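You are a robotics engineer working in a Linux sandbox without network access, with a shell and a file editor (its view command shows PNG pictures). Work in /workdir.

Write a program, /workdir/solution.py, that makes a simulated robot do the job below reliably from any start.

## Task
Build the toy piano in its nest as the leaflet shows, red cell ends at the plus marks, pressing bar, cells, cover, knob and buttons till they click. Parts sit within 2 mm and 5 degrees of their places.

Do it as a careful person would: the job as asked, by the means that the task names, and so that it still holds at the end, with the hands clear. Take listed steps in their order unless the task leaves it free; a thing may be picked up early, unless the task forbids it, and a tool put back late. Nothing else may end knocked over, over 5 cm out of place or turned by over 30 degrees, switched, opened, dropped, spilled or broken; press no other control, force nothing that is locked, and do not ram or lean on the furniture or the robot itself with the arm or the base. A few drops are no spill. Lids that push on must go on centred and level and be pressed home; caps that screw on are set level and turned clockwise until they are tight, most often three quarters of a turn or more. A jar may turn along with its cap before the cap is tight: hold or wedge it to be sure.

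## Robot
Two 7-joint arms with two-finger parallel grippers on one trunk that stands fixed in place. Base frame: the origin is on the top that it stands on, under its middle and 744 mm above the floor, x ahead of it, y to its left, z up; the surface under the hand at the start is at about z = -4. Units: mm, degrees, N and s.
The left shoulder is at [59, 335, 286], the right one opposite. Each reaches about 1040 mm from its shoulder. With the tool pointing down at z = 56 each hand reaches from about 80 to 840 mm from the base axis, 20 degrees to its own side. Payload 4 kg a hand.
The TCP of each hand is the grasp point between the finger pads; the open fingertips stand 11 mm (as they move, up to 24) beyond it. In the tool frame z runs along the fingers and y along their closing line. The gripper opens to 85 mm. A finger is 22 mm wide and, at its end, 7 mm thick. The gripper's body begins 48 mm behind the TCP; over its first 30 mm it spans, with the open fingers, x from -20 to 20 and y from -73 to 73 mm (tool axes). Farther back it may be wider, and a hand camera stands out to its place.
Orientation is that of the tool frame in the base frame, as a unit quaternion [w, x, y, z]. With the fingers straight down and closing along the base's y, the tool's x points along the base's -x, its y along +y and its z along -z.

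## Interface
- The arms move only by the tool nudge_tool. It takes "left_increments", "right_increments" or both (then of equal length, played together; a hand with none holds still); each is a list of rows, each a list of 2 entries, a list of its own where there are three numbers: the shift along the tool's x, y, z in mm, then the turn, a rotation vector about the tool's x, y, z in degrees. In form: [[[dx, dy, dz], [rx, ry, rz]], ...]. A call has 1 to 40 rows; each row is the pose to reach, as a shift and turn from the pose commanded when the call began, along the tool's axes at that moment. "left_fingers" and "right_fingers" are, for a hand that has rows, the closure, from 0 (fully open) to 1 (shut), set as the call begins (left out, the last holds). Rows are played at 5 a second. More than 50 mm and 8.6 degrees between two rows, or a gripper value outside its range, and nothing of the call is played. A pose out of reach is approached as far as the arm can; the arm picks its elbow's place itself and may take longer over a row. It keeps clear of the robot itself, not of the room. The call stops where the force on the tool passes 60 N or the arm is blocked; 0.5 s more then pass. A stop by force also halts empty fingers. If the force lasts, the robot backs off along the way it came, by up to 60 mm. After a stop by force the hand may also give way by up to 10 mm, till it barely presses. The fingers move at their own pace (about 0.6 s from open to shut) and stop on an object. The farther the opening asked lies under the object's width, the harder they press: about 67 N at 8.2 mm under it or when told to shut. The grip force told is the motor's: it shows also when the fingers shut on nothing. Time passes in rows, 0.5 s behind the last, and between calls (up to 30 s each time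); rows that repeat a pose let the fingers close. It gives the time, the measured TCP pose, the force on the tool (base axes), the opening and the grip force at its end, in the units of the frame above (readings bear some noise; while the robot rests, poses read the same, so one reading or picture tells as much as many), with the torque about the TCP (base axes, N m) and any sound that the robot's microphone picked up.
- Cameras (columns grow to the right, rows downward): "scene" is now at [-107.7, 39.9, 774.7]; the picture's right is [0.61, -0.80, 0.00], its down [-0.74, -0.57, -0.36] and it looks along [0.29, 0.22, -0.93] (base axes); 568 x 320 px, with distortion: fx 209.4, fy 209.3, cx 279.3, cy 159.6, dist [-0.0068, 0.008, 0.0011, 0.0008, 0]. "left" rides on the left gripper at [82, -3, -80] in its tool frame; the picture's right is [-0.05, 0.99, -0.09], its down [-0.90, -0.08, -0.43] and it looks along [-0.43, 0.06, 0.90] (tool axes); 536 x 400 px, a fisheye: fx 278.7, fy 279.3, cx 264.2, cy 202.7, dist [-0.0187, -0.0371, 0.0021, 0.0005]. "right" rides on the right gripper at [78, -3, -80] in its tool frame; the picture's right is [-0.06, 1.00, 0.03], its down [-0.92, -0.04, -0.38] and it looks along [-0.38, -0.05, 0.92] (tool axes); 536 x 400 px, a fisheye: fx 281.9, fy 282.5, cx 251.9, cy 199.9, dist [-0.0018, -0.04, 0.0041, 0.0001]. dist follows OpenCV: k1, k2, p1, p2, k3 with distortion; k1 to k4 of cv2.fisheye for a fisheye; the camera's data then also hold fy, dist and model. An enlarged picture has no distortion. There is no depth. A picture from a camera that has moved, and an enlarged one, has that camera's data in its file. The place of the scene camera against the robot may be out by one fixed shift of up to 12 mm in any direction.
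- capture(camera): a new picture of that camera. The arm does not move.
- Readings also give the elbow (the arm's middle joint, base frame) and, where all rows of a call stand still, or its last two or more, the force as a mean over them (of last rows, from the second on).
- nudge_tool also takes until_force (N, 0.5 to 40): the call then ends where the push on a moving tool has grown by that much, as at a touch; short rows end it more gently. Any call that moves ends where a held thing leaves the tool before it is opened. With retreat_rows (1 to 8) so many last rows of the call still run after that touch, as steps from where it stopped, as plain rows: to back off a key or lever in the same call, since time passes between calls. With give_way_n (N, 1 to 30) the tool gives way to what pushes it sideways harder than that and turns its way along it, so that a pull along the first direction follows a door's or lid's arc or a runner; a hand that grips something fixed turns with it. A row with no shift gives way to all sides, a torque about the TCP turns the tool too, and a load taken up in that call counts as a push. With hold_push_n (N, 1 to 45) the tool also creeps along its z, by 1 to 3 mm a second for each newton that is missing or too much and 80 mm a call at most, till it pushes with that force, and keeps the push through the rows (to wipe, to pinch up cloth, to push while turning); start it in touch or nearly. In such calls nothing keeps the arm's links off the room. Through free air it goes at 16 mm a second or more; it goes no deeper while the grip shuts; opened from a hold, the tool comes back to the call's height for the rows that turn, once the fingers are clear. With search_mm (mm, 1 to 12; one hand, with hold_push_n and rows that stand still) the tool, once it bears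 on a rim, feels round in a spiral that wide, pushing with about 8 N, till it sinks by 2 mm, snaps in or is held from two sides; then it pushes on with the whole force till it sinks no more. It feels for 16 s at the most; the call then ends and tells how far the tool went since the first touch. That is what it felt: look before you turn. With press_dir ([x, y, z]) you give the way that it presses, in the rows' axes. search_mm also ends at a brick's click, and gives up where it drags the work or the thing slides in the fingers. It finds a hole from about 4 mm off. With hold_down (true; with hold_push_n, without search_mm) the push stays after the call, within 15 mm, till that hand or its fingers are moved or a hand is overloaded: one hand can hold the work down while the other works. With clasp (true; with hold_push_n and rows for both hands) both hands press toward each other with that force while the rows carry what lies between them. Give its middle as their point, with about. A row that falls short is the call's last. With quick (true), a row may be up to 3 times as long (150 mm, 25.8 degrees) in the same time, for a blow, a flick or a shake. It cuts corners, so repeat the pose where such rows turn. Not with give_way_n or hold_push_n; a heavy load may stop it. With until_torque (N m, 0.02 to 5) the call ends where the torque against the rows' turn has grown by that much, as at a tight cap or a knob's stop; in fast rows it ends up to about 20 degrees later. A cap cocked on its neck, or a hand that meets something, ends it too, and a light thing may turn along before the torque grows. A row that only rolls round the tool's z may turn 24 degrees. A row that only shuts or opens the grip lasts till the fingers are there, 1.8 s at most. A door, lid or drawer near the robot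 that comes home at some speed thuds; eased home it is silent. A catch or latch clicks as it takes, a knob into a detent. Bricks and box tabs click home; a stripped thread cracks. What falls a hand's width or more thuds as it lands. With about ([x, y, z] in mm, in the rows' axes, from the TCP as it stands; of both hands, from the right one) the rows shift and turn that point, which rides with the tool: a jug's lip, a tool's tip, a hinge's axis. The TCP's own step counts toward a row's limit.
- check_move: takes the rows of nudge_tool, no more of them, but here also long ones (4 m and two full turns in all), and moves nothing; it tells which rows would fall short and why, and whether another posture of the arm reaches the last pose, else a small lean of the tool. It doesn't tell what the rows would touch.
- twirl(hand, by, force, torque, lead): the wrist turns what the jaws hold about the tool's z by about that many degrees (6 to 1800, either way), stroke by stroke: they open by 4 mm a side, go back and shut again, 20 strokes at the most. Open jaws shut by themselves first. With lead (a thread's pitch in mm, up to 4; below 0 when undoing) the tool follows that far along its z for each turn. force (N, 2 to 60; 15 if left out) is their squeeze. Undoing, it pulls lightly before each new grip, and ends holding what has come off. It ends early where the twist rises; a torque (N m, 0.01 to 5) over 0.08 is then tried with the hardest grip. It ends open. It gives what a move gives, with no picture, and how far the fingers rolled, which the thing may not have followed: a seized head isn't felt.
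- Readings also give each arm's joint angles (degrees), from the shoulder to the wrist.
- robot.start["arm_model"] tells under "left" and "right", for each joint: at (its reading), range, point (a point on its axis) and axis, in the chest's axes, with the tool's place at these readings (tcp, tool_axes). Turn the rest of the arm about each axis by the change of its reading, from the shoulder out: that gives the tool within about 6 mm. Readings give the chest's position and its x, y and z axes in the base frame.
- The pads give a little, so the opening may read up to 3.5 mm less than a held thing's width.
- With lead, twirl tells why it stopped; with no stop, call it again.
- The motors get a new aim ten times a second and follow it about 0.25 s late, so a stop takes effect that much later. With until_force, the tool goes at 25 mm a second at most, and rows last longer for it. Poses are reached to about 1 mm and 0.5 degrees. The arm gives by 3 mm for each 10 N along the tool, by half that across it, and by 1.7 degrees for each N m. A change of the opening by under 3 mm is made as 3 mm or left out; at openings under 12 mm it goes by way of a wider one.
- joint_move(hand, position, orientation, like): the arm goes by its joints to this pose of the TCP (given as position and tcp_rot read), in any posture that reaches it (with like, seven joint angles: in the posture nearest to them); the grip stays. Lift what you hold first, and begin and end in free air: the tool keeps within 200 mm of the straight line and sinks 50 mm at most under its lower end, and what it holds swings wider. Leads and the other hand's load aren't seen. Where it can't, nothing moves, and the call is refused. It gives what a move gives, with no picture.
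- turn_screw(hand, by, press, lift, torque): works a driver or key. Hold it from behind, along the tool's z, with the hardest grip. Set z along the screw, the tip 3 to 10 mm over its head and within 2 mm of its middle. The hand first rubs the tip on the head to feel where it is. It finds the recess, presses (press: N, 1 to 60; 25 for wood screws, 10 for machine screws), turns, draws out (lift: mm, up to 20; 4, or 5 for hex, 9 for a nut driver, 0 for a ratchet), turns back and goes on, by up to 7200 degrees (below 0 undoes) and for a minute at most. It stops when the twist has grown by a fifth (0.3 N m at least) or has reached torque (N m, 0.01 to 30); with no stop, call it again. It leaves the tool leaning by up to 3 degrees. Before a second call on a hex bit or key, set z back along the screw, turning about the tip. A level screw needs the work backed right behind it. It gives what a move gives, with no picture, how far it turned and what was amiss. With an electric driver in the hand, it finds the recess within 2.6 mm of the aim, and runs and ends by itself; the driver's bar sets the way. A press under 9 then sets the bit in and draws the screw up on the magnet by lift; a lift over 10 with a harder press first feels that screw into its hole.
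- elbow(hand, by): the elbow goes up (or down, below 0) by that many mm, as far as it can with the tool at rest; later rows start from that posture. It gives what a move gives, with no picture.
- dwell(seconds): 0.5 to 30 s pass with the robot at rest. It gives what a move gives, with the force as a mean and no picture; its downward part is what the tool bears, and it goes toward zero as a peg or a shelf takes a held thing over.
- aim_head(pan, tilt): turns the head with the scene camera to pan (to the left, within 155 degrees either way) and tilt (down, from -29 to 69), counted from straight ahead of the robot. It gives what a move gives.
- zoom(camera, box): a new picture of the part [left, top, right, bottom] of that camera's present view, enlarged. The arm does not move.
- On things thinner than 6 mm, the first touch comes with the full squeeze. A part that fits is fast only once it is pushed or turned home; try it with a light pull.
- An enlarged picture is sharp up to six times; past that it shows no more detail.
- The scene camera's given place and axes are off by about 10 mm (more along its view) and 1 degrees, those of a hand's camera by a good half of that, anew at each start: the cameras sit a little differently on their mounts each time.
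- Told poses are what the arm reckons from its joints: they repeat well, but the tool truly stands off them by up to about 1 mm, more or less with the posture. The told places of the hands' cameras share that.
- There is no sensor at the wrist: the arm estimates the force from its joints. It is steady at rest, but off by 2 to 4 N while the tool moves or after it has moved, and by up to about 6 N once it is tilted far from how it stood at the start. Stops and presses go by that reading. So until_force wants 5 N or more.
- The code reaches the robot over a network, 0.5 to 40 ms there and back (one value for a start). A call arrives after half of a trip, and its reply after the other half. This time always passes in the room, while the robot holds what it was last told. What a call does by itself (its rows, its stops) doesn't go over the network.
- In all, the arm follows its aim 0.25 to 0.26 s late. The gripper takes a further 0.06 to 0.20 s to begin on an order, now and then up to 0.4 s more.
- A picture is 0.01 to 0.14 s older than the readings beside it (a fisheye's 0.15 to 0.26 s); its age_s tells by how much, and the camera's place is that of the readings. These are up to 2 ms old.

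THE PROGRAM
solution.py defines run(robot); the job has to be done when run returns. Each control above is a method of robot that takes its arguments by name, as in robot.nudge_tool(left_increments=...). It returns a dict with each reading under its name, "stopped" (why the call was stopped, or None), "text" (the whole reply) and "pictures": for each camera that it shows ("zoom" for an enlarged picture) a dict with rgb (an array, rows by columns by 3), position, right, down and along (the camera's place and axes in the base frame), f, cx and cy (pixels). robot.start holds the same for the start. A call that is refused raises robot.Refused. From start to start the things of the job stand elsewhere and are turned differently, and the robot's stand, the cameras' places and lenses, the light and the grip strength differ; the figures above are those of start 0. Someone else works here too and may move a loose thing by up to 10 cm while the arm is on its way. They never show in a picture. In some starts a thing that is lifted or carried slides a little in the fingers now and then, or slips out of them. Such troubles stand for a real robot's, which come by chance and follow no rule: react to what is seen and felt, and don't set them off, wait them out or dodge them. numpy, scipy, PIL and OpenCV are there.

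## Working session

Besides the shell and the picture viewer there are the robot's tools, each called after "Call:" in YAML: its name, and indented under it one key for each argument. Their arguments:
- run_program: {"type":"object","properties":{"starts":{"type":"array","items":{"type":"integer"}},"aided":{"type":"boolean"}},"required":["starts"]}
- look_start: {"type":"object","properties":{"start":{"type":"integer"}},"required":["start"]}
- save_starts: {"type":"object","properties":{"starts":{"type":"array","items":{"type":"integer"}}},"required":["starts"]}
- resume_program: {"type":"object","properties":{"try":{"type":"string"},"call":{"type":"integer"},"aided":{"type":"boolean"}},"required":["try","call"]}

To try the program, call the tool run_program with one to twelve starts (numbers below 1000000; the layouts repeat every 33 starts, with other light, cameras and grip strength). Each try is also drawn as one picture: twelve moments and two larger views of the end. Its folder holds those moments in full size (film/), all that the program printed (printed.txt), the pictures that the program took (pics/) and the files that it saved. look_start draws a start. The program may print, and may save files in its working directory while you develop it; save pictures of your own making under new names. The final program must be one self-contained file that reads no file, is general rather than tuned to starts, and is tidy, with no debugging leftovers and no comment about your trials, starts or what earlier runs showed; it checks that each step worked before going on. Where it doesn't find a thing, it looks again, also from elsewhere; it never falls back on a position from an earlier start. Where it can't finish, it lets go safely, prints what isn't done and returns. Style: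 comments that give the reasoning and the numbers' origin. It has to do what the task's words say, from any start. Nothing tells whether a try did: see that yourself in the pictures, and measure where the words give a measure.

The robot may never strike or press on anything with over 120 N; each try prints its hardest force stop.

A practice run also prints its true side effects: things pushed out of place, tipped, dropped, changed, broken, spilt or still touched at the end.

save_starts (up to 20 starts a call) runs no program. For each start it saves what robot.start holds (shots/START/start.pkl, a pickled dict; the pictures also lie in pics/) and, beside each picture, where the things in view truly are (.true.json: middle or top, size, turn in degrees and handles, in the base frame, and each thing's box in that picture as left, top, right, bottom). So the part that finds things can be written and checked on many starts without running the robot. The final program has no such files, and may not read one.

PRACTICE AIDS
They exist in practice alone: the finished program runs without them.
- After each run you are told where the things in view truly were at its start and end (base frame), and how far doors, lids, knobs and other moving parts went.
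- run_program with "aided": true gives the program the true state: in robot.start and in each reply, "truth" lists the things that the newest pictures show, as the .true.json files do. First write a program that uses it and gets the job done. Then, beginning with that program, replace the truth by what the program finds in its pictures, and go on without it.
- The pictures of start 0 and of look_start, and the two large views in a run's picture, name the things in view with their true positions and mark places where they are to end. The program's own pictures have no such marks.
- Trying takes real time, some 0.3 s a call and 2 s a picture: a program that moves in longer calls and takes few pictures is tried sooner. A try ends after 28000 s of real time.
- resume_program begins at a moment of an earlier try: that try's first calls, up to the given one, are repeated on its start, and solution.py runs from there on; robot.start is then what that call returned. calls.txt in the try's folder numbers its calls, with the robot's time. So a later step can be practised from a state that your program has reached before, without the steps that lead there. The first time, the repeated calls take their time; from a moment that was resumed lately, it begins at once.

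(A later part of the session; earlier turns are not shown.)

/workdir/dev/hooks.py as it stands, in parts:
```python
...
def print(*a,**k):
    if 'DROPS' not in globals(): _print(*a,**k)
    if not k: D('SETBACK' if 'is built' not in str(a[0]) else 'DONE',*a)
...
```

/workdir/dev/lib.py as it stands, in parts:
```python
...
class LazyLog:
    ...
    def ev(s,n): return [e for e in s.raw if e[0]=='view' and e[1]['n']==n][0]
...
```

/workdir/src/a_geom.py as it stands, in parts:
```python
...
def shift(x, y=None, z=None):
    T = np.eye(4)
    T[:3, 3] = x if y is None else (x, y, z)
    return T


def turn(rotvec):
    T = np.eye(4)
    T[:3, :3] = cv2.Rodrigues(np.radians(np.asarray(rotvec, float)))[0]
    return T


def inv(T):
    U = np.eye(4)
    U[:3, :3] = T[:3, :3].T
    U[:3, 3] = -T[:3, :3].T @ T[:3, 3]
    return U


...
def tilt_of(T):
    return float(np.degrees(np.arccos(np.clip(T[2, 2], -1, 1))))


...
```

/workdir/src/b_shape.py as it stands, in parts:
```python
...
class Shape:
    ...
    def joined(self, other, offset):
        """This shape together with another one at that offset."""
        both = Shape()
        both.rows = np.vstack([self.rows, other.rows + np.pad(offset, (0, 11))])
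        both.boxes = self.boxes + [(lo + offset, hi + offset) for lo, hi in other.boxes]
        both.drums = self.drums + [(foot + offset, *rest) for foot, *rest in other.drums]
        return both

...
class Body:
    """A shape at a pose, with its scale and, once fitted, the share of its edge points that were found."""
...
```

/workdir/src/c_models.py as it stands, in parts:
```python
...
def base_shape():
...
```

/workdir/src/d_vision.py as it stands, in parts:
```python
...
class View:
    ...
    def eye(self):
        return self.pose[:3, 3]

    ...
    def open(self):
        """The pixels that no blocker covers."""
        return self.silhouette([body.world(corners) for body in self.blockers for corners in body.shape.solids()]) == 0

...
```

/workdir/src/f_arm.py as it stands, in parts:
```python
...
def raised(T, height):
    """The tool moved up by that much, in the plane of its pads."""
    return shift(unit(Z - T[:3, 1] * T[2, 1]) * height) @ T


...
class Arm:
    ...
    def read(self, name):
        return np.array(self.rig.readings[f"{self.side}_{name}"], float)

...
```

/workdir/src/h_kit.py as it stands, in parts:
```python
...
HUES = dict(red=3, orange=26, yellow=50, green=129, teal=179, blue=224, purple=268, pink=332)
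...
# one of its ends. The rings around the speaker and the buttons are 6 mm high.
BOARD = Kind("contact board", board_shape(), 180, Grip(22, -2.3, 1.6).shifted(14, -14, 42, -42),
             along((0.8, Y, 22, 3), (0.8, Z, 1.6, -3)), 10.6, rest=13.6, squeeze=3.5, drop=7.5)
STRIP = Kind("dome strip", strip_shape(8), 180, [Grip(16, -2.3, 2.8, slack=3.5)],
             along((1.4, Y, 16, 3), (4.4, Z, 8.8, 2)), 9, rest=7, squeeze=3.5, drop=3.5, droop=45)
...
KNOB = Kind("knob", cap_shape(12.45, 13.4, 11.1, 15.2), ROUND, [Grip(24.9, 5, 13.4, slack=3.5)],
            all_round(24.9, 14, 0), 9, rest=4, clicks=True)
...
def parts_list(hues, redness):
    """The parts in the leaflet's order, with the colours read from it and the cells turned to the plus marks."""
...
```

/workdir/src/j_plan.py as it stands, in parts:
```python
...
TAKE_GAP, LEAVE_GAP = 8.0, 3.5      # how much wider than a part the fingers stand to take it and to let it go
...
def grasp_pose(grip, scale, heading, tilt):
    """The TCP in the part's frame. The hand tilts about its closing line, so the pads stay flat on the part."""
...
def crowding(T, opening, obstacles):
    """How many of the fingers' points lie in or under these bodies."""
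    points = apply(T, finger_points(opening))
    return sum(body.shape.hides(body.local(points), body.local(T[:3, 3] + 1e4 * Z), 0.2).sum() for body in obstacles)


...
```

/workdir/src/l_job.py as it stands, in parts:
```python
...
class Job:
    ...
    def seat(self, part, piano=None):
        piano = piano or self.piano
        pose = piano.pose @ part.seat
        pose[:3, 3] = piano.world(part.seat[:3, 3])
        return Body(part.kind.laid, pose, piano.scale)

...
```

```bash
cd /workdir && cat src/a_geom.py && cat dev/t13.py && cat dev/b.sh dev/s.sh dev/q.sh
```

```text
import copy
import itertools
from contextlib import suppress
from dataclasses import dataclass, field, replace
from functools import cache, cached_property, partial

import cv2
import numpy as np
from scipy.optimize import least_squares, linear_sum_assignment
from scipy.spatial.transform import Rotation

# ---------------------------------------------------------------------------
# Poses. A pose is a 4 x 4 matrix in mm; angles are in degrees.
# ---------------------------------------------------------------------------
X, Y, Z = np.eye(3)


def unit(v):
    return v / np.maximum(np.linalg.norm(v, axis=-1, keepdims=True), 1e-12)


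def wrap(angle):
    return (np.asarray(angle) + 180.0) % 360.0 - 180.0


def shift(x, y=None, z=None):
    T = np.eye(4)
    T[:3, 3] = x if y is None else (x, y, z)
    return T


def turn(rotvec):
    T = np.eye(4)
    T[:3, :3] = cv2.Rodrigues(np.radians(np.asarray(rotvec, float)))[0]
    return T


def inv(T):
    U = np.eye(4)
    U[:3, :3] = T[:3, :3].T
    U[:3, 3] = -T[:3, :3].T @ T[:3, 3]
    return U


def apply(T, points):
    return np.asarray(points, float) @ T[:3, :3].T + T[:3, 3]


def rotvec(T):
    return Rotation.from_matrix(T[:3, :3]).as_rotvec(degrees=True)


def yaw_of(T):
    return float(np.degrees(np.arctan2(T[1, 0], T[0, 0])))


def tilt_of(T):
    return float(np.degrees(np.arccos(np.clip(T[2, 2], -1, 1))))


def flat(x, y, z, yaw):
    return shift(x, y, z) @ turn(Z * yaw)


def toward(direction):
    """The least turn that takes z to that direction."""
    axis = np.cross(Z, unit(direction))
    return turn(unit(axis) * np.degrees(np.arctan2(np.linalg.norm(axis), unit(direction)[2])))


def gap(A, B):
    """Distance and angle between two poses."""
    return np.linalg.norm(A[:3, 3] - B[:3, 3]), np.linalg.norm(rotvec(inv(A) @ B))


def blend(A, B, t):
    T = A @ turn(rotvec(inv(A) @ B) * t)
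    T[:3, 3] = A[:3, 3] * (1 - t) + B[:3, 3] * t
    return T


# replan: t13.py run [name-substring] -> compares the logged PLAN lines with the present planner
exec(open('/workdir/dev/lib.py').read())
import re
r=sys.argv[1]; pat=sys.argv[2] if len(sys.argv)>2 else ''
L=LazyLog(r); ck=None
lines=open(rundir(r)+'/dev.txt').read().split('\n')
for i,l in enumerate(lines):
    if (m:=re.search(r'TRY ck(\d+) (.*?) ?(astray)?$',l)): ck,name=int(m[1]),m[2].strip()
    if (m:=re.search(r'fit#(\d+) \S*inspect\S* \[(\d+)',l)) or (m:=re.search(r'FALLEN #(\d+) .*? \[(\d+)',l)): fi,vi=int(m[1]),int(m[2])
    if ' PLAN ' in l and re.search(pat,name):
        job=loadck(r,ck); p=[p for p in job.parts if p.name==name][0]
        for k,v in Part('',KEY,None).__dict__.items(): p.__dict__.setdefault(k,v)
        if not p.located: p.bumps=[]
        p.body=L[fi][2]; job.table.forget(p.body); t=time.time()
        try:
            c,s=job.plan(p,L.view(vi))[:2]; m=c.manner
            new='%s %s %s %s %s %s %.0f %s'%(m.arm.side,type(m.grip).__name__,np.array(m.grip.place),getattr(m.grip,'width',''),m.heading,m.tilt,c.cost,'' if s is None else 'ASIDE')
        except Setback as e: new=str(e)
        old=re.sub(r"\('ASIDE.*",'ASIDE',l.split(' tilt ')[1].split(' ',1)[1]); nxt=[x for x in lines[i+1:] if 'TRY' in x or 'SETBACK' in x][:1]
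        sq=lambda s: re.sub(' +',' ',s).strip()
        if sq(old).split()[:-1]!=sq(new).split()[:-1] or 'SETBACK' in ''.join(nxt): print(r,l[:6],name,'v%d'%vi,'|',sq(old),'->',sq(new),'| '+nxt[0].split(': ')[-1][:25] if 'SETBACK' in ''.join(nxt) else '','%.1fs'%(time.time()-t))
#!/bin/sh
# b.sh 'python settings' [run ck]   dev build
cd /workdir; printf '\n%s\n' "$1" > /tmp/opts.py
[ -n "$2" ] && python -c "
import base64,zlib;print('CK=',base64.b64encode(zlib.compress(open('runs/$2/ck$3.pkl','rb').read())))" >> /tmp/opts.py
./build.sh /tmp/opts.py dev/hooks.py
#!/bin/sh
# summary of the newest runs: s.sh NNN [pattern]
for d in /workdir/runs/$1_*; do echo "== $d $(grep END $d/dev.txt)"; grep -E "${2:-SETBACK|Error|Lost}" $d/dev.txt | sed -E 's/ +/ /g' | cut -c1-${W:-130} | head -${N:-12}; done
#!/bin/sh
W=${W:-240} /workdir/dev/lg.sh "$@" | sed -E "s/\{'until_force': 8\}//; s/stopped in row [0-9]+ \([a-z]+ hand\): //; s/best_fit<best_fit<//; s/<advance//; s/the force on the tool ch.*//; s/'press_dir': \[[^]]*\]//; s/hold_push_n//"
```

```bash
cd /workdir && cat src/f_arm.py
```

```text
# ---------------------------------------------------------------------------
# The arms: what they reach, what they must keep clear of, and how they move and look.
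# ---------------------------------------------------------------------------
WIDE = 85.2                     # the opening read with the fingers fully open
DOWN = np.diag([1.0, -1, -1, 1])


class Setback(Exception):
    """A step did not work out; the text says what was seen or felt."""


class Lost(Exception):
    """A step cannot be done at all."""


def hand_pose(heading, tilt):
    """The tool with its camera toward the heading and the fingers leaning that way by tilt."""
    return turn(Z * heading) @ turn(Y * -tilt) @ DOWN


def raised(T, height):
    """The tool moved up by that much, in the plane of its pads."""
    return shift(unit(Z - T[:3, 1] * T[2, 1]) * height) @ T


def zyz(R):
    return np.degrees([np.arctan2(R[1, 2], R[0, 2]), np.arccos(np.clip(R[2, 2], -1, 1)),
                       np.arctan2(R[2, 1], -R[2, 0])])


def straight(A, B, step):
    """Poses from A (left out) to B, at most step mm and a sixth of that in degrees apart."""
    distance, angle = gap(A, B)
    count = int(max(distance, angle * 6) / step) + 1
    return [blend(A, B, (i + 1) / count) for i in range(count)]


class Rig:
    """The robot with its newest readings."""

    def __init__(self, robot):
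        self.robot = robot
        self.readings = dict(robot.start)
        self.clicked = False

    def call(self, name, **arguments):
        try:
            reply = getattr(self.robot, name)(**arguments)
        except self.robot.Refused as refusal:
            raise Setback(f"{name} was refused: {refusal}") from None
        self.readings.update(reply)
        self.clicked |= any(sound in str(reply.get("heard")) for sound in ("snap", "click"))
        return reply


@dataclass
class Room:
    """The table's height, the middle of the leaflet's foot, and the robot's own columns (x, y, radius)."""
    table: float
    leaflet: np.ndarray
    columns: list
    tallest: float = 50.0       # the cover with its handle, while it lies on the table

    def clearance(self, balls):
        """The least gap between these balls (x, y, z, radius) and what stands up from the table."""
        x, y, z = apply(inv(self.leaflet), balls[:, :3]).T
        # The sheet is 420 mm wide, stands 265 high and leans back by 30 degrees against the wall;
        # another kit's leaflet stands in line with it on the right. A window sill juts out just above the wrist's height.
        beside = np.minimum(np.abs(x) - 212, 630 - x)
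        gaps = [np.maximum.reduce([beside, z - 275, 0.5 * z - 0.866 * y]), 170 - y, np.maximum(140 - y, 280 - z)]
        gaps += [np.hypot(balls[:, 0] - a, balls[:, 1] - b) - r for a, b, r in self.columns]
        return float(np.min(np.array(gaps) - balls[:, 3]))


class Arm:
    def __init__(self, rig, side):
        self.rig, self.side = rig, side
        self.sign = 1 if side == "left" else -1
        model = rig.readings["arm_model"][side]
        points = np.vstack([model["point"], model["tcp"]]) + rig.readings["chest position"]
        self.shoulder = np.append(points[0, :2], points[1, 2])
        self.upper, self.fore, self.hand = np.linalg.norm(points[3::2] - points[1:-1:2], axis=1)
        self.lens = rig.readings["pictures"][side]
        self.told_mount = inv(self.pose) @ camera_pose(self.lens)
        self.correction = np.eye(4)     # from the camera's told pose to its true one
        self.load = None                # the held part, in the tool frame
        self.droop = 0.0                # how far its ends hang down
        self.aim, self.aim_readings = self.pose, 1      # the pose commanded, and how many readings tell it
        self.room = self.other = None
        self.parked = False

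    def read(self, name):
        return np.array(self.rig.readings[f"{self.side}_{name}"], float)

    @property
    def pose(self):
        T = shift(self.read("position"))
        T[:3, :3] = Rotation.from_quat(np.roll(self.read("tcp_rot"), -1)).as_matrix()
        return T

    @property
    def opening(self):
        return float(np.clip(self.read("opening"), 0, WIDE))

    @property
    def holding(self):
        """Empty fingers bear no force, unless they have shut on each other."""
        return self.read("grip_force") > 1 and self.opening > 0.6

    @property
    def mount(self):
        return self.told_mount @ self.correction

    # Reach ---------------------------------------------------------------
    def wrist(self, T):
        return T[:3, 3] - self.hand * T[:3, 2] - self.shoulder

    def bend(self, T):
        squares = np.sum(self.wrist(T) ** 2) - self.upper ** 2 - self.fore ** 2
        return np.degrees(np.arccos(np.clip(squares / (2 * self.upper * self.fore), -1, 1)))

    def joints_for(self, T, swivel):
        """Shoulder and wrist are ball joints, so the elbow's swivel from straight up fixes all seven angles."""
        line, bend = unit(self.wrist(T)), self.bend(T)
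        out = turn(line * swivel)[:3, :3] @ unit(Z - line * line[2])
        upper = unit(line * (self.upper + self.fore * np.cos(np.radians(bend)))
                     + out * self.fore * np.sin(np.radians(bend)))
        hinge = np.cross(out, line)
        frame = np.column_stack([np.cross(hinge, upper), hinge, upper])
        first = zyz(frame)
        if abs(first[2]) > 90:
            first = first * (1, -1, 1) + (180, 0, 180)
        last = zyz((frame @ turn(Y * bend)[:3, :3]).T @ T[:3, :3]) + (0, 0, 180)
        return wrap(np.r_[first * (-self.sign, 1, self.sign), bend, last * (self.sign, 1, self.sign)])

    def posture(self, T):
        """Joint angles a few degrees inside their ranges, and how strained they are; None if out of reach."""
        bend = self.bend(T)
        if 20 < bend < 142.5:
            for swivel in (0, 10, -10, 20, -20, 32, -32):
                q = self.joints_for(T, swivel)
                if abs(q[4]) < 125 and 15 < q[5] < 112 and abs(q[6]) < 168:
                    return q, abs(swivel) + max(0, bend - 137) * 3 + max(0, 38 - bend)
        return None

    def strain(self, opening, T, *others):
        """The cost of working at T, infinite unless it and the other poses can be reached."""
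        posture = self.posture(T)
        room = self.clearance(T, opening)
        if posture is None or room < -4 or any(self.posture(U) is None for U in others):
            return np.inf
        return posture[1] + max(0, abs(posture[0][6]) - 150) + max(0, 15 - room) + 3 * self.parked

    def balls(self, T, opening=None, load=None):
        """Balls (x, y, z, radius) that fill the fingers, palm, camera and wrist, and mark a load's edges."""
        opening = self.opening if opening is None else opening
        tip = fingertip(opening)
        rows = [(0, g * y, z, r) for g in (-1, 1) for y, z, r in (
            (opening / 2 + 3, tip - 12, 12), (opening / 2 + 20, tip - 62, 22), (43 + opening / 10, -68, 22))]
        rows += [(0, 0, z, 48) for z in (-100, -170, -240, -310)] + [(80, 0, -90, 30)]
        if load is not None:
            corners = load.world(load.shape.corners())
            rows += [(*p, 0) for p in np.linspace(corners[:4], corners[4:], 5).reshape(-1, 3)]
        rows = np.array(rows, float)
        rows[:, :3] = apply(T, rows[:, :3])
        return rows

    def clearance(self, T, opening=None, load=None):
        """The least gap between the room and the hand, its load or the forearm, which lies above the line to the shoulder."""
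        forearm = [(*(self.shoulder + self.wrist(T) * (share, share, 1)), 45) for share in (0.9, 0.8, 0.7)]
        return self.room.clearance(np.vstack([self.balls(T, opening, load), forearm]))

    # Paths ---------------------------------------------------------------
    def chart(self, T, roll):
        """A pose as the wrist's bearing and radius, the height, the tool's lean, and its spin.

        Straight lines in these values stay within reach and wind the last joint (now at roll) the right way.
        """
        wrist = self.wrist(T)
        bearing = np.degrees(np.arctan2(wrist[1], wrist[0]))
        local = turn(Z * -bearing) @ T
        lean = unit(np.cross(-Z, local[:3, 2])) * (180 - tilt_of(local))
        near = -self.sign * roll
        spin = near + wrap(yaw_of(turn(-lean) @ local) - near)
        return np.array([bearing, np.hypot(*wrist[:2]), T[2, 3], lean[0], lean[1], spin])

    def charted(self, values):
        bearing, radius, height, lean_x, lean_y, spin = values
        swing = turn(Z * bearing)
        T = swing @ turn((lean_x, lean_y, 0)) @ hand_pose(spin, 0)
        T[:3, 3] = self.shoulder + swing[:3, 0] * radius + self.hand * T[:3, 2]
        T[2, 3] = height
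        return T

    def sweep(self, a, b):
        coarse = [self.charted(a + (b - a) * t) for t in np.linspace(0, 1, 7)]
        # A row may be 50 mm and 8.6 degrees long. A part is carried at half that speed.
        step = 44 if self.load is None else 22
        count = int(6 * max(max(d / step, angle / 7.8) for d, angle in map(gap, coarse, coarse[1:]))) + 1
        # A load that is level at both ends may dip in between.
        return [self.aloft(self.charted(a + (b - a) * (i + 1) / count)) for i in range(count)]

    def aloft(self, T):
        """The pose, raised if need be till hand and load pass over all that lies on the table."""
        balls = self.balls(T, load=self.load)
        lowest = np.min(balls[:, 2] - balls[:, 3]) - (self.droop if self.load else 0)
        return shift(Z * max(0, self.room.table + self.room.tallest + 14 - lowest)) @ T

    def route(self, A, B, roll, opening):
        """The sweep from A to B, with a step aside at either end where it would graze something."""
        # The elbow's range lets the wrist be 246 to 729 mm from the shoulder, with a little to spare.
        spans = [246, 729] + [np.linalg.norm(self.wrist(T)) for T in (A, B)]

        def room_for(poses):
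            if not all(min(spans) - 1 < np.linalg.norm(self.wrist(T)) < max(spans) + 1 for T in poses):
                return -1e3
            return min(self.clearance(T, opening, self.load) for T in poses)

        def asides(T, roll):
            """Ways from T into more open space, each with its length, its room and the values at its end."""
            here = self.chart(T, roll)
            forward, outward = -self.room.leaflet[:3, 1], unit((T[:3, 3] - self.shoulder) * (1, 1, 0))
            steps = (0 * Z, forward * 60, forward * 130, forward * 60 + Z * 150,
                     outward * 70, outward * 150, outward * (290 - here[1]), X * 80, X * 190)
            ends = [self.chart(shift(step) @ T, roll) for step in steps]
            for end in ends + [here + (-share * here[0], 60, 0, 0, 0, 0) for share in (0.4, 0.7)]:
                poses = [T] + self.sweep(here, end)
                yield gap(T, poses[-1])[0], room_for(poses), poses, end

        wanted = min(12, room_for([A]) - 1, room_for([B]) - 1)
        tried = [(-np.inf, [])]
        pairs = itertools.product(asides(A, self.read("joint angles")[6]), asides(B, roll))
        for (_, room_a, out, a), (_, room_b, back, b) in sorted(pairs, key=lambda pair: pair[0][0] + pair[1][0]):
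            if min(room_a, room_b) > max(room for room, _ in tried):
                between = self.sweep(a, b)
                tried.append((min(room_a, room_b, room_for(between)), out[1:] + between + back[-2::-1]))
            if tried[-1][0] >= wanted:
                break
        room, poses = max(tried, key=lambda pair: pair[0])
        if room < min(wanted, -5):
            raise Setback(f"the {self.side} hand has no free way")
        return poses

    # Moves ---------------------------------------------------------------
    def play(self, poses, opening=None, **options):
        """Plays these poses as rows.

        Rows count from the pose commanded, which is not told. The joints stick and slip around it
        by up to 0.6 mm at the tool, so it is taken as the mean of the readings since the last long move.
        """
        back, poses = inv(self.aim), straight(self.aim, poses[0], 49) + poses[1:]
        options[f"{self.side}_increments"] = [[(back @ T)[:3, 3].tolist(), rotvec(back @ T).tolist()] for T in poses]
        if opening is not None:
            options[f"{self.side}_fingers"] = float(np.clip(1 - opening / WIDE, 0, 1))
        reply = self.rig.call("nudge_tool", **options)
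        distance, angle = gap(self.aim, poses[-1])
        kept = distance < 100 and angle < 10 and self.near(poses[-1], 2) and not reply["stopped"]
        self.aim_readings = min(self.aim_readings + 1, 8) if kept else 1
        self.aim = blend(poses[-1], self.pose, 1 / self.aim_readings)
        if self.load is not None and not self.holding:
            raise Setback("it slipped out of the fingers")
        return reply

    def grip(self, opening):
        self.play([self.aim] * 3, opening)

    def close_on(self, width, squeeze):
        self.grip(max(0.0, width - squeeze) if width > 12 else 0.0)
        # The pads give, so the opening reads up to 3.5 mm low.
        if not (self.read("grip_force") > 5 and max(width - 4.5, 0.6) < self.opening < width + 3):
            raise Setback(f"the fingers closed to {self.opening:.1f} mm with {self.read('grip_force'):.0f} N "
                          f"on a part {width:.1f} mm wide")

    def move(self, T, step=25, opening=None, **options):
        """A straight move. The repeated rows let the arm come to rest before a picture, which is 0.26 s old."""
        return self.play(straight(self.aim, T, step) + [T] * 2, opening, **options)

    def feel(self, T, step=5):
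        """A slow move that ends at a touch; gives how far short it ended."""
        if "out of reach" in self.move(T, step, until_force=8)["text"] and not self.near(T, 3):
            raise Setback(f"the {self.side} hand fell short")
        return gap(self.pose, T)[0]

    def press(self, force, aside=0 * X, **options):
        """Pushes straight down with that force, and moves the aim that far aside meanwhile."""
        poses = [shift(aside * min(row / 3, 1)) @ self.aim for row in range(1, 7)]
        return self.play(poses, hold_push_n=force, press_dir=(-self.aim[2, :3]).tolist(), **options)

    def drag(self, way, force):
        """Goes that way at 15 mm a second, pushing down all the while."""
        poses = straight(self.aim, shift(way) @ self.aim, 3)
        for first in range(0, len(poses), 30):
            if self.play(poses[first:first + 30], hold_push_n=force, press_dir=(-self.aim[2, :3]).tolist())["stopped"]:
                break

    def press_till_click(self, most):
        """Pushes harder step by step, with that many newtons at most, and then lightly again.

        A stretched arm bends under the load, and would drive the tool up to 9 mm aside, which cocks
        the part or slides off it. So each step takes back the drift and the side force (0.2 mm a
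        newton) that the last one left, and half as much again for what it will bring. Past 5 mm
        in all, the elbow lags so far that the arm counts as blocked, and relaxes.
        """
        start, rest = self.pose, self.read("ft_force")
        taken_back = 0 * X
        for force in (15, 25, 35, 45):
            drift = ((self.pose - start)[:3, 3] - 0.2 * (self.read("ft_force") - rest)) * (1, 1, 0)
            if self.rig.clicked or force > most + 8 or np.linalg.norm(drift) > 6:
                break
            before, taken_back = taken_back, taken_back + 1.5 * drift
            taken_back *= 5 / max(np.linalg.norm(taken_back), 5)
            if self.press(min(force, most), before - taken_back)["stopped"] and not self.rig.clicked:
                taken_back = 0 * X
                self.press(min(force, most))
        if not self.rig.clicked and most > 45 and self.read("ft_force")[2] > 40:
            # The stiffest catches take 42 N, and the force read may be 4 N off: 2 mm more give some 5 N more.
            self.move(shift(Z * -2) @ self.aim, 0.5)
        if self.read("ft_force")[2] > 14:
            self.press(8, taken_back)

    def ease(self):
        """Takes most of a push off, but not all, so as not to pull; the arm gives by 0.3 mm a newton."""
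        for _ in range(3):
            if self.read("ft_force")[2] > 14:
                self.move(shift(Z * 0.3 * (self.read("ft_force")[2] - 6)) @ self.aim)

    def release(self, spare):
        """Opens by that much, and draws the fingers up along their pads. Openings under 12 mm would overshoot."""
        self.load = None
        self.ease()
        self.grip(max(self.opening + spare, 12.5))
        self.play(straight(self.aim, raised(self.aim, 25), 8))

    def travel(self, T, opening=None):
        """Goes to that pose, or as near above it as is clear of things, with the other arm out of the way."""
        self.other.park()
        self.parked = False
        self.fly(T, opening)

    def fly(self, T, opening=None):
        here, A, B = self.aim, self.aloft(self.aim), self.aloft(T)
        if self.posture(B) is None:
            raise Setback(f"out of the {self.side} hand's reach")
        joints = self.posture(B)[0]
        poses = straight(here, A, 25 if self.load is None else 12) + self.route(A, B, joints[6], opening) + [B] * 3
        # At 22 rows a call, its whole turn stays under 180 degrees.
        for part in np.array_split(np.array(poses), (len(poses) + 21) // 22):
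            reply = self.play(list(part), opening)
            if reply["stopped"] or not self.near(part[-1]):
                break
            # The arm lets its elbow drift aside, and may wind its shoulder up to the stops that way.
            if 40 < abs(self.read("joint angles")[2]) < 90:
                with suppress(Setback):
                    self.rig.call("elbow", hand=self.side, by=200)
                self.move(part[-1])
        wound = np.abs(self.read("joint angles")[[0, 2, 4]]) > (155, 125, 150)
        if not self.near(B) or wound.any():
            if np.linalg.norm(self.read("ft_force")) > 20 or "leant on" in reply["text"]:
                raise Setback(f"the {self.side} hand met something on its way")
            self.change_posture(B)

    def near(self, T, within=5):
        distance, angle = gap(self.pose, T)
        return distance < within and angle < 0.4 * within

    def change_posture(self, T):
        """Goes by the joints where rows fall short; from higher up, since the tool may then sink by 50 mm."""
        high = shift(Z * 60) @ T
        joints = (self.posture(high) or self.posture(T))[0]
        self.move(shift(Z * 60) @ self.aloft(self.pose))
        quaternion = np.roll(Rotation.from_matrix(T[:3, :3]).as_quat(), 1)
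        self.rig.call("joint_move", hand=self.side, position=high[:3, 3].tolist(),
                      orientation=quaternion.tolist(), like=joints.tolist())
        self.aim = self.pose
        self.move(T)
        if not self.near(T):
            raise Setback(f"the {self.side} hand fell short")

    def park(self):
        """Swings the arm out to its own side, above the height of the leaflets, so that the upper arm leans away too."""
        if not self.parked:
            spin = np.clip(self.chart(self.pose, self.read("joint angles")[6])[5], -140, 140)
            places = [self.charted([self.sign * 80, radius, 310, 0, 0, spin]) for radius in (460, 390, 320)]
            self.fly(max(places, key=lambda T: min(self.clearance(T), 40)))
            self.parked = True

    # Pictures ------------------------------------------------------------
    def outlooks(self, point, distance, slant=12):
        """Poses within reach from which the camera sees that point, at a slant toward the fingers (which are at 40)."""
        ahead = np.array([-np.sin(np.radians(slant)), 0, np.cos(np.radians(slant))])
        found = []
        for heading, tilt in itertools.product(range(0, 360, 20), (0, 15, 30, 45)):
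            T = shift(point) @ hand_pose(heading, tilt) @ shift(-self.mount[:3, 3] - ahead * distance)
            posture = self.posture(T)
            if posture and posture[1] < 12 and self.clearance(T, WIDE) > 25:
                found.append(T)
        return found

    def effort(self, T):
        """About how many rows the way there takes."""
        now = self.chart(self.pose, self.read("joint angles")[6])
        then = self.chart(T, self.joints_for(T, 0)[6])
        distance, angle = gap(self.pose, T)
        return max(distance / 44, angle / 7.8, abs(then[5] - now[5]) / 10) + 20 * self.parked

    def look(self, points):
        """An enlarged picture that holds these points, as far as the camera sees them."""
        lens = self.lens
        q = apply(inv(self.pose @ self.mount), points)
        # The fisheye's frame ends at slopes of about 1.2 sideways and 0.85 up and down.
        limit = np.array([1.1, 0.85])
        slopes = np.clip(q[:, :2] / np.maximum(q[:, 2:], 1), -limit, limit)
        # Enlarged pictures are square, and gain nothing past six times.
        half = np.clip(np.ptp(slopes, axis=0).max() / 2, 0.17, 0.8)
        middle = np.clip((slopes.min(0) + slopes.max(0)) / 2, half - limit, limit - half)
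        corners = middle + half * np.array([(-1, -1), (-1, 1), (1, -1), (1, 1)])
        angle = np.arctan(np.linalg.norm(corners, axis=1, keepdims=True))
        radius = angle * np.polyval(np.append(lens["dist"][::-1], 1), angle ** 2) * lens["f"]
        uv = np.clip(unit(corners) * radius + (lens["cx"], lens["cy"]), 0, lens["rgb"].shape[1::-1])
        box = [int(v) for v in np.sort(uv, axis=0)[1:3].ravel()]
        picture = self.rig.call("zoom", camera=self.side, box=box)["pictures"]["zoom"]
        told = camera_pose(picture)
        return View(picture, told @ self.correction, [Body(gripper_shape(self.opening), told @ inv(self.told_mount))])

    def look_over(self, body):
        """Pictures of all of the body; of a long one, in two halves to get more detail."""
        corners = body.shape.corners()
        size, middle = np.ptp(corners, axis=0), corners.mean(0)
        corners = corners + 8 * np.sign(corners - middle)
        if size.max() < 80:
            return [self.look(body.world(corners))]
        along = size == size.max()
        return [self.look(body.world(np.where(along, half(corners, middle), corners))) for half in (np.minimum, np.maximum)]


def around(point, reach):
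    return np.asarray(point, float) + reach * np.array([X, -X, Y, -Y])
```

```bash
cd /workdir && cat dev/lib.py | head -60; cat > dev/t19.py <<'EOF'
exec(open('/workdir/dev/lib.py').read())
parts=parts_list(list(HUES.values())+[3,50,129,224],[1,1,1])
for s in (0.93,1.047):
    piano=Body(base_shape(),np.eye(4),s)
    for part in parts:
        kind=part.kind
        pose=part.seat.copy(); pose[:3,3]*=s
        if part.name in ('contact board','dome strip','red key','green key','pink key','key bar','speaker','cell 1','cell 3','cover') or kind in (KNOB,) or part is parts[-1]:
          for grip in kind.grips[:2]:
            out=[]
            for yaw in range(0,min(360,180 if kind.repeat<360 else 360),kind.repeat):
                row=[]
                for tilt in (0,13,30):
                    T=shift(Z*kind.drop)@pose@turn(Z*yaw)@grasp_pose(grip,s,grip.heading,tilt)
                    row.append('%d/%d'%tuple(crowding(raised(T,-g),grip.width*s+LEAVE_GAP,[piano]) for g in (0,2.5)))
                out.append(','.join(row).replace('0/0','.'))
            print(s,part.name,grip.place,' | '.join(out))
        piano=replace(piano,shape=piano.shape.joined(kind.laid,part.seat[:3,3]))
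EOF
python3 dev/t19.py
```

```text
import os,glob,pickle,sys,time,json
exec(''.join(open(f).read() for f in sorted(glob.glob('/workdir/src/*.py'))))
np.set_printoptions(suppress=True,linewidth=170,precision=2)
def draw(v,bodies,sc=1.0,others=(),flip=True,text=''):
    im=cv2.resize(v.rgb[:,:,::-1],None,fx=sc,fy=sc,interpolation=cv2.INTER_CUBIC if sc>=1 else cv2.INTER_AREA)
    for b in bodies:
        e=visible_edges(b,v,others)
        if len(e.index)<1: continue
        find_edges(e,1); m,w=nearest_edges(e,np.zeros(len(e.uv)),.2)
        for u,k in zip(e.uv,w): cv2.circle(im,tuple(int(round(((x+.5)*sc-.5)*8)) for x in u),5,(0,255,0) if k>.15 else (0,0,255),-1,cv2.LINE_AA,3)
    if flip: im=im[::-1,::-1].copy()
    cv2.putText(im,text,(3,14),0,0.5,(0,255,255),1); return im
def mont(name,ims,cols):
    ims=list(ims); H=max(i.shape[0] for i in ims);W=max(i.shape[1] for i in ims)
    ims=[cv2.copyMakeBorder(i,0,H-i.shape[0],0,W-i.shape[1],0) for i in ims]
    while len(ims)%cols: ims.append(ims[0]*0)
    cv2.imwrite('/workdir/v/'+name+'.png',np.vstack([np.hstack(ims[i:i+cols]) for i in range(0,len(ims),cols)]))
def truth(s): return json.load(open(f'/workdir/shots/{s%33}/pics/000_scene.true.json'))['things']
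SC=np.load('/workdir/dev/scales.npy')
def rundir(s): return sorted(glob.glob(f'/workdir/runs/*_start{s}'))[-1] if isinstance(s,int) else '/workdir/runs/'+s
def loadlog(s):
    memo={}
    def un(o):
        if isinstance(o,dict):
            if '__c' not in o: return {k:un(v) for k,v in o.items()}
            if id(o) not in memo:
                d={k:un(v) for k,v in o.items() if k!='__c'}
                if o['__c']=='View':
                    x=View(dict(rgb=cv2.imdecode(np.frombuffer(d.pop('rgb'),np.uint8),1),f=d['f'],cx=d['centre'][0],cy=d['centre'][1]),d['pose'],d['blockers'])
                else: x=object.__new__(globals()[o['__c']])
                x.__dict__.update(d); memo[id(o)]=x
            return memo[id(o)]
        if isinstance(o,(list,tuple)): return [un(v) for v in o]
        return o
    raw=pickle.load(open(rundir(s)+'/log.pkl','rb')); return un(raw)
def views(L,who=''): return [e[1] for e in L if e[0]=='view' and who in e[1].who]
class LazyLog:
    def __init__(s,r): s.raw=pickle.load(open(rundir(r)+'/log.pkl','rb')); s.memo={}
    def un(s,o):
        if isinstance(o,dict):
            if '__c' not in o: return {k:s.un(v) for k,v in o.items()}
            if id(o) not in s.memo:
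                d={k:s.un(v) for k,v in o.items() if k!='__c'}
                if o['__c']=='View': x=View(dict(rgb=cv2.imdecode(np.frombuffer(d.pop('rgb'),np.uint8),1),f=d['f'],cx=d['centre'][0],cy=d['centre'][1]),d['pose'],d['blockers'])
                else: x=object.__new__(globals()[o['__c']])
                x.__dict__.update(d); s.memo[id(o)]=x
            return s.memo[id(o)]
        if isinstance(o,(list,tuple)): return [s.un(v) for v in o]
        return o
    def __getitem__(s,i): return s.un(s.raw[i])
    def ev(s,n): return [e for e in s.raw if e[0]=='view' and e[1]['n']==n][0]
    def view(s,n): return s.un(s.ev(n)[1])
    def truth(s,n,name=''): return [t for t in s.ev(n)[2] or [] if name in t['name']]
    def ns(s,who): return [e[1]['n'] for e in s.raw if e[0]=='view' and who in e[1]['who']]
    @property
    def base(s): return s.un([e for e in s.raw if e[0]=='base'][0][1])
def loadck(r,n):
    u=pickle.Unpickler(open(rundir(r)+'/ck%d.pkl'%n,'rb')); u.persistent_load=lambda k: None if k=='robot' else globals()[k]
    job=u.load(); job.table.bare=np.uint8(job.table.bare); return job
0.93 contact board (14, 0) 14/14,2/11,2/6
0.93 contact board (-14, 0) 14/14,2/11,2/6
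0.93 dome strip (0, 0) 0/16,0/6,0/3
0.93 red key (0, -22) .,.,.
0.93 red key (0, -72) .,.,.
0.93 green key (0, -22) .,.,.
0.93 green key (0, -72) 280/280,200/275,145/220
0.93 pink key (0, -22) .,.,.
0.93 pink key (0, -72) 280/280,200/275,145/220
0.93 key bar (28, 0) 0/10,.,.
0.93 key bar (56, 0) 0/10,.,.
0.93 speaker (0, 0) 70/112,70/86,68/86 | 50/75,50/59,51/62 | 20/28,20/30,23/40 | 3/4,4/6,4/9 | 6/17,3/11,0/7 | 10/34,5/17,1/6 | 0/14,0/6,0/4 | 10/34,8/24,5/20 | 4/15,7/12,2/9 | 0/1,2/5,4/9 | 17/25,17/26,22/30 | 50/75,50/59,51/62
0.93 cell 1 (0, 0) .,.,.
0.93 cell 1 (20, 0) 6/6,3/5,4/5
0.93 cell 3 (0, 0) .,.,.
0.93 cell 3 (20, 0) 6/6,3/5,4/5
0.93 cover (0, 9.3) .,.,.
0.93 cover (25, 9.3) .,.,.
0.93 blue knob (0, 0) .,.,. | .,.,. | .,.,. | .,.,. | .,.,. | .,.,. | .,.,. | .,.,. | .,.,. | .,.,. | .,.,. | .,.,.
0.93 green button (0, 0) .,.,. | .,.,. | .,.,. | .,.,. | .,.,. | .,.,. | .,.,. | .,.,. | .,.,. | .,.,. | .,.,. | .,.,.
1.047 contact board (14, 0) .,0/1,0/2
1.047 contact board (-14, 0) .,0/1,0/2
1.047 dome strip (0, 0) 0/42,0/18,0/9
1.047 red key (0, -22) .,.,.
1.047 red key (0, -72) .,.,.
1.047 green key (0, -22) .,.,.
1.047 green key (0, -72) 280/280,230/295,175/250
1.047 pink key (0, -22) .,.,.
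1.047 pink key (0, -72) 280/280,230/295,175/250
1.047 key bar (28, 0) .,.,.
1.047 key bar (56, 0) .,.,.
1.047 speaker (0, 0) 56/56,49/56,49/56 | 34/34,40/45,40/50 | 7/15,14/21,17/31 | 0/10,.,1/6 | 0/7,2/5,2/2 | 2/22,1/13,3/10 | 0/23,1/10,2/7 | 2/25,4/21,4/15 | 0/7,2/5,1/6 | .,.,1/7 | 6/6,13/13,16/24 | 34/34,40/45,40/50
1.047 cell 1 (0, 0) .,.,.
1.047 cell 1 (20, 0) 6/13,5/6,5/8
1.047 cell 3 (0, 0) .,.,.
1.047 cell 3 (20, 0) 6/13,5/6,5/8
1.047 cover (0, 9.3) .,.,.
1.047 cover (25, 9.3) .,.,.
1.047 blue knob (0, 0) .,.,. | .,.,. | .,.,. | .,.,. | .,.,. | .,.,. | .,.,. | .,.,. | .,.,. | .,.,. | .,.,. | .,.,.
1.047 green button (0, 0) .,.,. | .,.,. | .,.,. | .,.,. | .,.,. | .,.,. | .,.,. | .,.,. | .,.,. | .,.,. | .,.,. | .,.,.
```

```bash
cd /workdir && cat dev/hooks.py | head -150; grep -n "speaker" runs/039_start226/dev.txt | cut -c1-200
```

```text
# ======== dev hooks ========
import pickle as _pk, time as _tm, traceback as _tb, sys as _sys
np.set_printoptions(suppress=True,linewidth=200,precision=2)
LOG=[]; _memo={}; _keep=[]; _OUT=open('dev.txt','w'); RIG=[None]; NV=[0]
def D(*a):
    _print('%6.1f'%(RIG[0].readings['time'] if RIG[0] else 0),*a,file=_OUT,flush=True)
def _conv(o):
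    if isinstance(o,(Shape,View)):
        if o.__dict__.get('_rec',(0,))[0]!=id(o):
            d={k:v for k,v in o.__dict__.items() if k!='_rec'}
            if isinstance(o,View):
                d={k:v for k,v in d.items() if k in('rgb','f','centre','size','pose','blockers','n','who','time')}; d['rgb']=cv2.imencode('.png',o.rgb)[1].tobytes()
            o._rec=(id(o),{'__c':type(o).__name__,**_conv(d)})
        return o._rec[1]
    if isinstance(o,Body): return {'__c':'Body',**_conv(o.__dict__)}
    if isinstance(o,dict): return {k:_conv(v) for k,v in o.items()}
    if isinstance(o,(list,tuple)): return [_conv(v) for v in o]
    if isinstance(o,np.ndarray): return o.copy()
    return o
Shape.__getstate__=lambda s:{k:v for k,v in s.__dict__.items() if k!='_rec'}
def _who(n=2):
    f=_sys._getframe(n); out=[]
    while f and len(out)<3:
        if not f.f_code.co_name.startswith(('<','_')): out.append(f.f_code.co_name)
        f=f.f_back
    return '<'.join(out)
_look=Arm.look
def _look2(self,*a,**k):
    v=_look(self,*a,**k); v.n=NV[0]; NV[0]+=1; v.who=self.side+' '+_who(); v.time=self.rig.readings['time']; LOG.append(('view',_conv(v),self.rig.readings.get('truth'))); D(' view',v.n,v.who); return v
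Arm.look=_look2
_fit=fit
def fit(body,views,doubt,others=(),search=None,**k):
    r=_fit(body,views,doubt,others,search,**k); E=inv(body.pose)@r.pose
    if _who().startswith(('pinned_down','marks_found')) or 'fallen' in _who() or (_who().startswith('best_fit') and len(body.shape.rows)==len(STRIP.shape.rows)): return r
    LOG.append(('fit',_conv(dict(body=body,views=views,doubt=doubt,others=list(others),search=search,**k)),_conv(r),_who()))
    D('  fit#%d'%(len(LOG)-1),_who(),[getattr(v,'n',-1) for v in views],'sc %.2f n %d'%(r.score,r.count),'d',E[:3,3],rotvec(E),'s %.3f'%r.scale); return r
_bf=best_fit
def best_fit(kind,body,views,doubt,others=(),**k):
    r=_bf(kind,body,views,doubt,others,**k); E=inv(body.pose)@r.pose
    if kind is STRIP:
        LOG.append(('fit',_conv(dict(body=replace(body,shape=r.shape),views=views,doubt=doubt,others=list(others),**k)),_conv(r),_who()))
        D('  fit#%d'%(len(LOG)-1),_who(),[getattr(v,'n',-1) for v in views],'sc %.2f n %d'%(r.score,r.count),'d',E[:3,3],rotvec(E),'curl',[c for c in range(-60,30) if strip_shape(c) is r.shape])
    return r
_spot=spot
def spot(view,part,*a,**k):
    r=_spot(view,part,*a,**k)
    if r: D('  spot',view.n,part.name,' '.join('%.2f%s'%(b.score,b.middle[:2].round().astype(int)) for b in r))
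    return r
_call=Rig.call
def _call2(self,name,**a):
    RIG[0]=self
    try: r=_call(self,name,**a)
    except Setback as e: D('REFUSED',e); raise
    self.n=getattr(self,'n',0)+1
    if name in('nudge_tool','joint_move','elbow'):
        h=a.get('hand') or ('left' if 'left_increments' in a else 'right')
        extra={k:v for k,v in r.items() if 'joints allow' not in k and 'stops so far' not in k and not k.startswith(('left_','right_','chest','head')) and k not in('text','time','pictures','truth','stopped')}
        D('   c%d'%self.n,name[:5],h[0],_who(3),len(a.get(h+'_increments',[])),{k:np.round(v,2).tolist() for k,v in a.items() if not k.endswith(('increments','fingers')) and name=='nudge_tool'} or '','p',r[h+'_position'],'F',r[h+'_ft_force'],'o',r[h+'_opening'],r[h+'_grip_force'],'q',np.round(r[h+'_joint angles']).astype(int).tolist(),('STOP '+str(r['stopped'])) if r['stopped'] else '',extra or '')
    return r
Rig.call=_call2
_print=print
def print(*a,**k):
    if 'DROPS' not in globals(): _print(*a,**k)
    if not k: D('SETBACK' if 'is built' not in str(a[0]) else 'DONE',*a)
def _wrap(cls,name,before=None,after=None):
    f=getattr(cls,name)
    def _w(*a,**k):
        if before: before(*a)
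        r=f(*a,**k)
        if after: after(r,*a)
        return r
    setattr(cls,name,_w)
class _P(_pk.Pickler):
    def persistent_id(s,o):
        if o is RIG[0].robot: return 'robot'
        if isinstance(o,Kind): return [k for k,v in globals().items() if v is o][0]
        if isinstance(o,type) and globals().get(o.__name__) is o: return o.__name__
def _ck(job,part):
    job.rig.readings['pictures']=None; job.rig.readings.pop('truth',None)
    for a in job.arms: a.lens={**a.lens,'rgb':np.zeros(a.lens['rgb'].shape[:2]+(0,))}
    if not any(e[0]=='base' for e in LOG):
        LOG.append(('base',_conv(job.table.base))); D('PARTS',[p.name for p in job.parts],[yaw_of(p.seat) for p in job.parts if p.kind is CELL],job.piano.scale,job.piano.pose[:3,3],yaw_of(job.piano.pose))
    with open('ck%d.pkl'%job.rig.n,'wb') as f: _P(f).dump(job)
    D('TRY ck%d'%job.rig.n,part.name,'astray'*part.astray)
_wrap(Job,'advance',_ck)
def _plan(r,job,part,v):
    c,s=r
    if c is None: return D("PLAN",part.name,part.body.middle,"tilt 0 SLIDE")
    m=c.manner; D('PLAN',part.name,part.body.middle,'tilt %.0f'%tilt_of(part.body.pose),m.arm.side,type(m.grip).__name__,np.array(m.grip.place),m.grip.width,m.heading,m.tilt,'%.0f'%c.cost,'' if s is None else ('ASIDE',s[:3,3]))
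_wrap(Job,'plan',None,_plan)
_fallen=fallen
def fallen(views,part,guess,piano):
    t=_tm.process_time(); r=_fallen(views,part,guess,piano); LOG.append(('fallen',_conv(dict(views=views,others=[piano],kind=part.kind.name,hue=part.hue,guess=guess)),_conv(r),''))
    D('FALLEN #%d'%(len(LOG)-1),part.name,[v.n for v in views],'sc %.2f n %d'%(r.score,r.count),r.middle,'up',r.pose[2,:3],'cpu %.0f'%(_tm.process_time()-t),[(t['centre'],t['tilt']) for t in RIG[0].readings.get('truth') or [] if t['name'].split()[-1]==part.kind.name.split()[-1] and np.linalg.norm(t['centre']-r.middle)<60]); return r
if 'DROPS' in globals():
    _play=Arm.play; _cur=[None]; _wrap(Job,'advance',lambda j,p:_cur.__setitem__(0,p))
    _goal={}; _done=set()
    def _ins(job,p,arm):
        if p.name not in _done and any(n in p.name for n in DROPS):
            _done.add(p.name); rng=np.random.default_rng(int(abs(arm.pose[0,3])*10+RIG[0].readings['time']*10)); seat=job.seat(p).pose[:2,3]
            _goal[p.name]=(seat,np.linalg.norm((arm.pose@arm.load.pose)[:2,3]-seat)*(1-rng.uniform(*globals().get('SHARE',(0.3,0.97)))))
    _wrap(Job,'insert',_ins)
    def _play2(self,poses,opening=None,**o):
        if self.load and _cur[0].name in _goal:
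            seat,d=_goal[_cur[0].name]; ks=[k for k,T in enumerate(poses) if np.linalg.norm((T@self.load.pose)[:2,3]-seat)<d+25]
            if ks:
                k=max(ks[0],1); del _goal[_cur[0].name]; _play(self,poses[:k]); D('DROPPED',_cur[0].name); return _play(self,poses[k:k+4]+[poses[:k+4][-1]]*2,max(self.opening+8,12.5))
        return _play(self,poses,opening,**o)
    Arm.play=_play2
if 'CK' in globals():
    def run(robot):
        import io,base64,zlib
        u=_pk.Unpickler(io.BytesIO(zlib.decompress(base64.b64decode(CK)))); u.persistent_load=lambda k: robot if k=='robot' else globals()[k]
        job=u.load(); RIG[0]=job.rig; job.rig.readings.update(robot.start); job.table.bare=np.uint8(job.table.bare)
        for p in job.parts:
            for k,v in Part('',KEY,None).__dict__.items(): p.__dict__.setdefault(k,v)
        if 'resumed' in globals(): return resumed(job)
        job.table.unseen,un=job.table.unseen*0,job.table.unseen
        def _once(j,p):
            if un is not None and not hasattr(j,'_u'): j._u=1; j.table.unseen=un
        job.__dict__.pop('_u',None); _wrap(Job,'install',_once); job.build()
_inst=Job.install
def _inst2(self,part):
    if not part.seated and self.parts.index(part)<globals().get('UPTO',99):
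        try: _inst(self,part)
        except Lost as e:
            if 'DROPS' not in globals(): raise
            D('LOST',e)
Job.install=_inst2
_run=run
def run(robot):
    t=_tm.process_time()
    try: _run(robot)
    except BaseException: D(_tb.format_exc()); _print(_tb.format_exc().splitlines()[-1])
    finally:
        _pk.dump(LOG,open('log.pkl','wb')); D('END cpu %.0f'%(_tm.process_time()-t),'views',NV[0])
if 'WATCH' in globals():
    _wrap(Rig,'call',None,lambda r,*a: (t:=[(t['centre'],t['tilt'],t['yaw'],t['foot_top_z']) for t in (RIG[0].robot.capture(camera=WATCH[1]).get('truth') or []) if WATCH[0] in t['name']]) and D('     T',t) if a[1]=='nudge_tool' and len(_who(4).split('fly'))==1 else None)
88: 121.8   spot 14 speaker 0.62[ 605 -440]
91: 128.3   spot 15 speaker 0.96[ 605 -441]
112: 177.0 PARTS ['contact board', 'dome strip', 'red key', 'orange key', 'yellow key', 'green key', 'teal key', 'blue key', 'purple key', 'pink key', 'key bar', 'speaker', 'cell 1', 'cell 2', 'cell 3
819: 694.3 TRY ck400 speaker 
822: 699.0   spot 134 speaker 0.61[ 605 -440] 0.98[ 604 -439]
823: 699.0   spot 134 speaker 0.78[ 604 -440]
825: 699.0 PLAN speaker [ 604.3 -439.5    7. ] tilt 1 right Grip [0 0] 39.6 0 0 0 
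868: 770.1 SETBACK speaker: it jams above its seat
877: 786.5 TRY ck441 speaker 
883: 803.8   spot 144 speaker 0.98[309  75] 1.00[309  75]
884: 803.8   spot 144 speaker 0.98[309  75]
886: 803.8 PLAN speaker [308.75  74.77   4.19] tilt 3 left Grip [0 0] 39.6 0 0 0 
```

```bash
cd /workdir && cat > dev/t20.py <<'EOF'
exec(open('/workdir/dev/lib.py').read())
import re
for d in sorted(glob.glob('runs/03[379]_*')):
    r=os.path.basename(d)
    if not os.path.exists(d+'/log.pkl'): continue
    lines=open(d+'/dev.txt').read().split('\n')
    idx=[i for i,l in enumerate(lines) if 'TRY' in l]
    L=None
    for a,b in zip(idx,idx[1:]+[len(lines)]):
        if 'speaker' not in lines[a]: continue
        seg=lines[a:b]
        vs=[int(re.search(r'view (\d+)',l)[1]) for l in seg if ' view ' in l and 'measure' in l]
        if not vs: continue
        L=L or LazyLog(r)
        T=np.array(L.ev(vs[-1])[1]['blockers'][0]['pose']); B=L.base
        U=inv(B.pose)@T
        print(r,'s %.3f'%B.scale,'line %4.0f'%((np.degrees(np.arctan2(U[1,1],U[0,1]))+90)%180),'tilt %2.0f'%(180-tilt_of(U)),'measures',len(vs)//2,'SETBACK' if any('SETBACK' in l for l in seg) else '')
EOF
python3 dev/t20.py
```

```text
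033_start200 s 0.978 line   60 tilt 14 measures 2 
033_start201 s 1.028 line   45 tilt  0 measures 2 
033_start202 s 1.024 line   60 tilt  2 measures 2 
033_start203 s 0.953 line   90 tilt  0 measures 2 
033_start205 s 0.943 line   90 tilt  1 measures 2 
033_start206 s 0.978 line   90 tilt  1 measures 2 
033_start207 s 1.008 line   90 tilt  1 measures 2 
033_start208 s 0.945 line   90 tilt  2 measures 2 
033_start209 s 0.976 line   91 tilt  1 measures 4 
033_start210 s 0.989 line  136 tilt 18 measures 2 
037_start211 s 0.967 line   90 tilt  1 measures 2 
037_start212 s 0.966 line   90 tilt 12 measures 2 
037_start213 s 1.031 line   90 tilt 13 measures 2 
037_start214 s 0.952 line   90 tilt 13 measures 2 
037_start216 s 0.930 line   90 tilt  1 measures 2 
037_start217 s 0.951 line   91 tilt  3 measures 4 
037_start218 s 1.048 line   45 tilt  1 measures 2 
037_start219 s 1.024 line   60 tilt  1 measures 2 
037_start221 s 1.005 line  135 tilt 11 measures 2 
039_start222 s 1.023 line   60 tilt 14 measures 2 
039_start223 s 1.001 line   90 tilt  1 measures 2 
039_start224 s 1.001 line   88 tilt  1 measures 4 
039_start225 s 0.947 line   90 tilt  2 measures 2 
039_start226 s 1.023 line   90 tilt  2 measures 4 SETBACK
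039_start226 s 1.023 line   90 tilt  2 measures 2 
039_start227 s 0.937 line   90 tilt 14 measures 2 
039_start230 s 1.023 line   90 tilt  2 measures 4 SETBACK
039_start230 s 1.023 line   60 tilt 13 measures 2 
039_start231 s 1.024 line  135 tilt 12 measures 2 
039_start232 s 1.001 line   90 tilt  1 measures 2 
```

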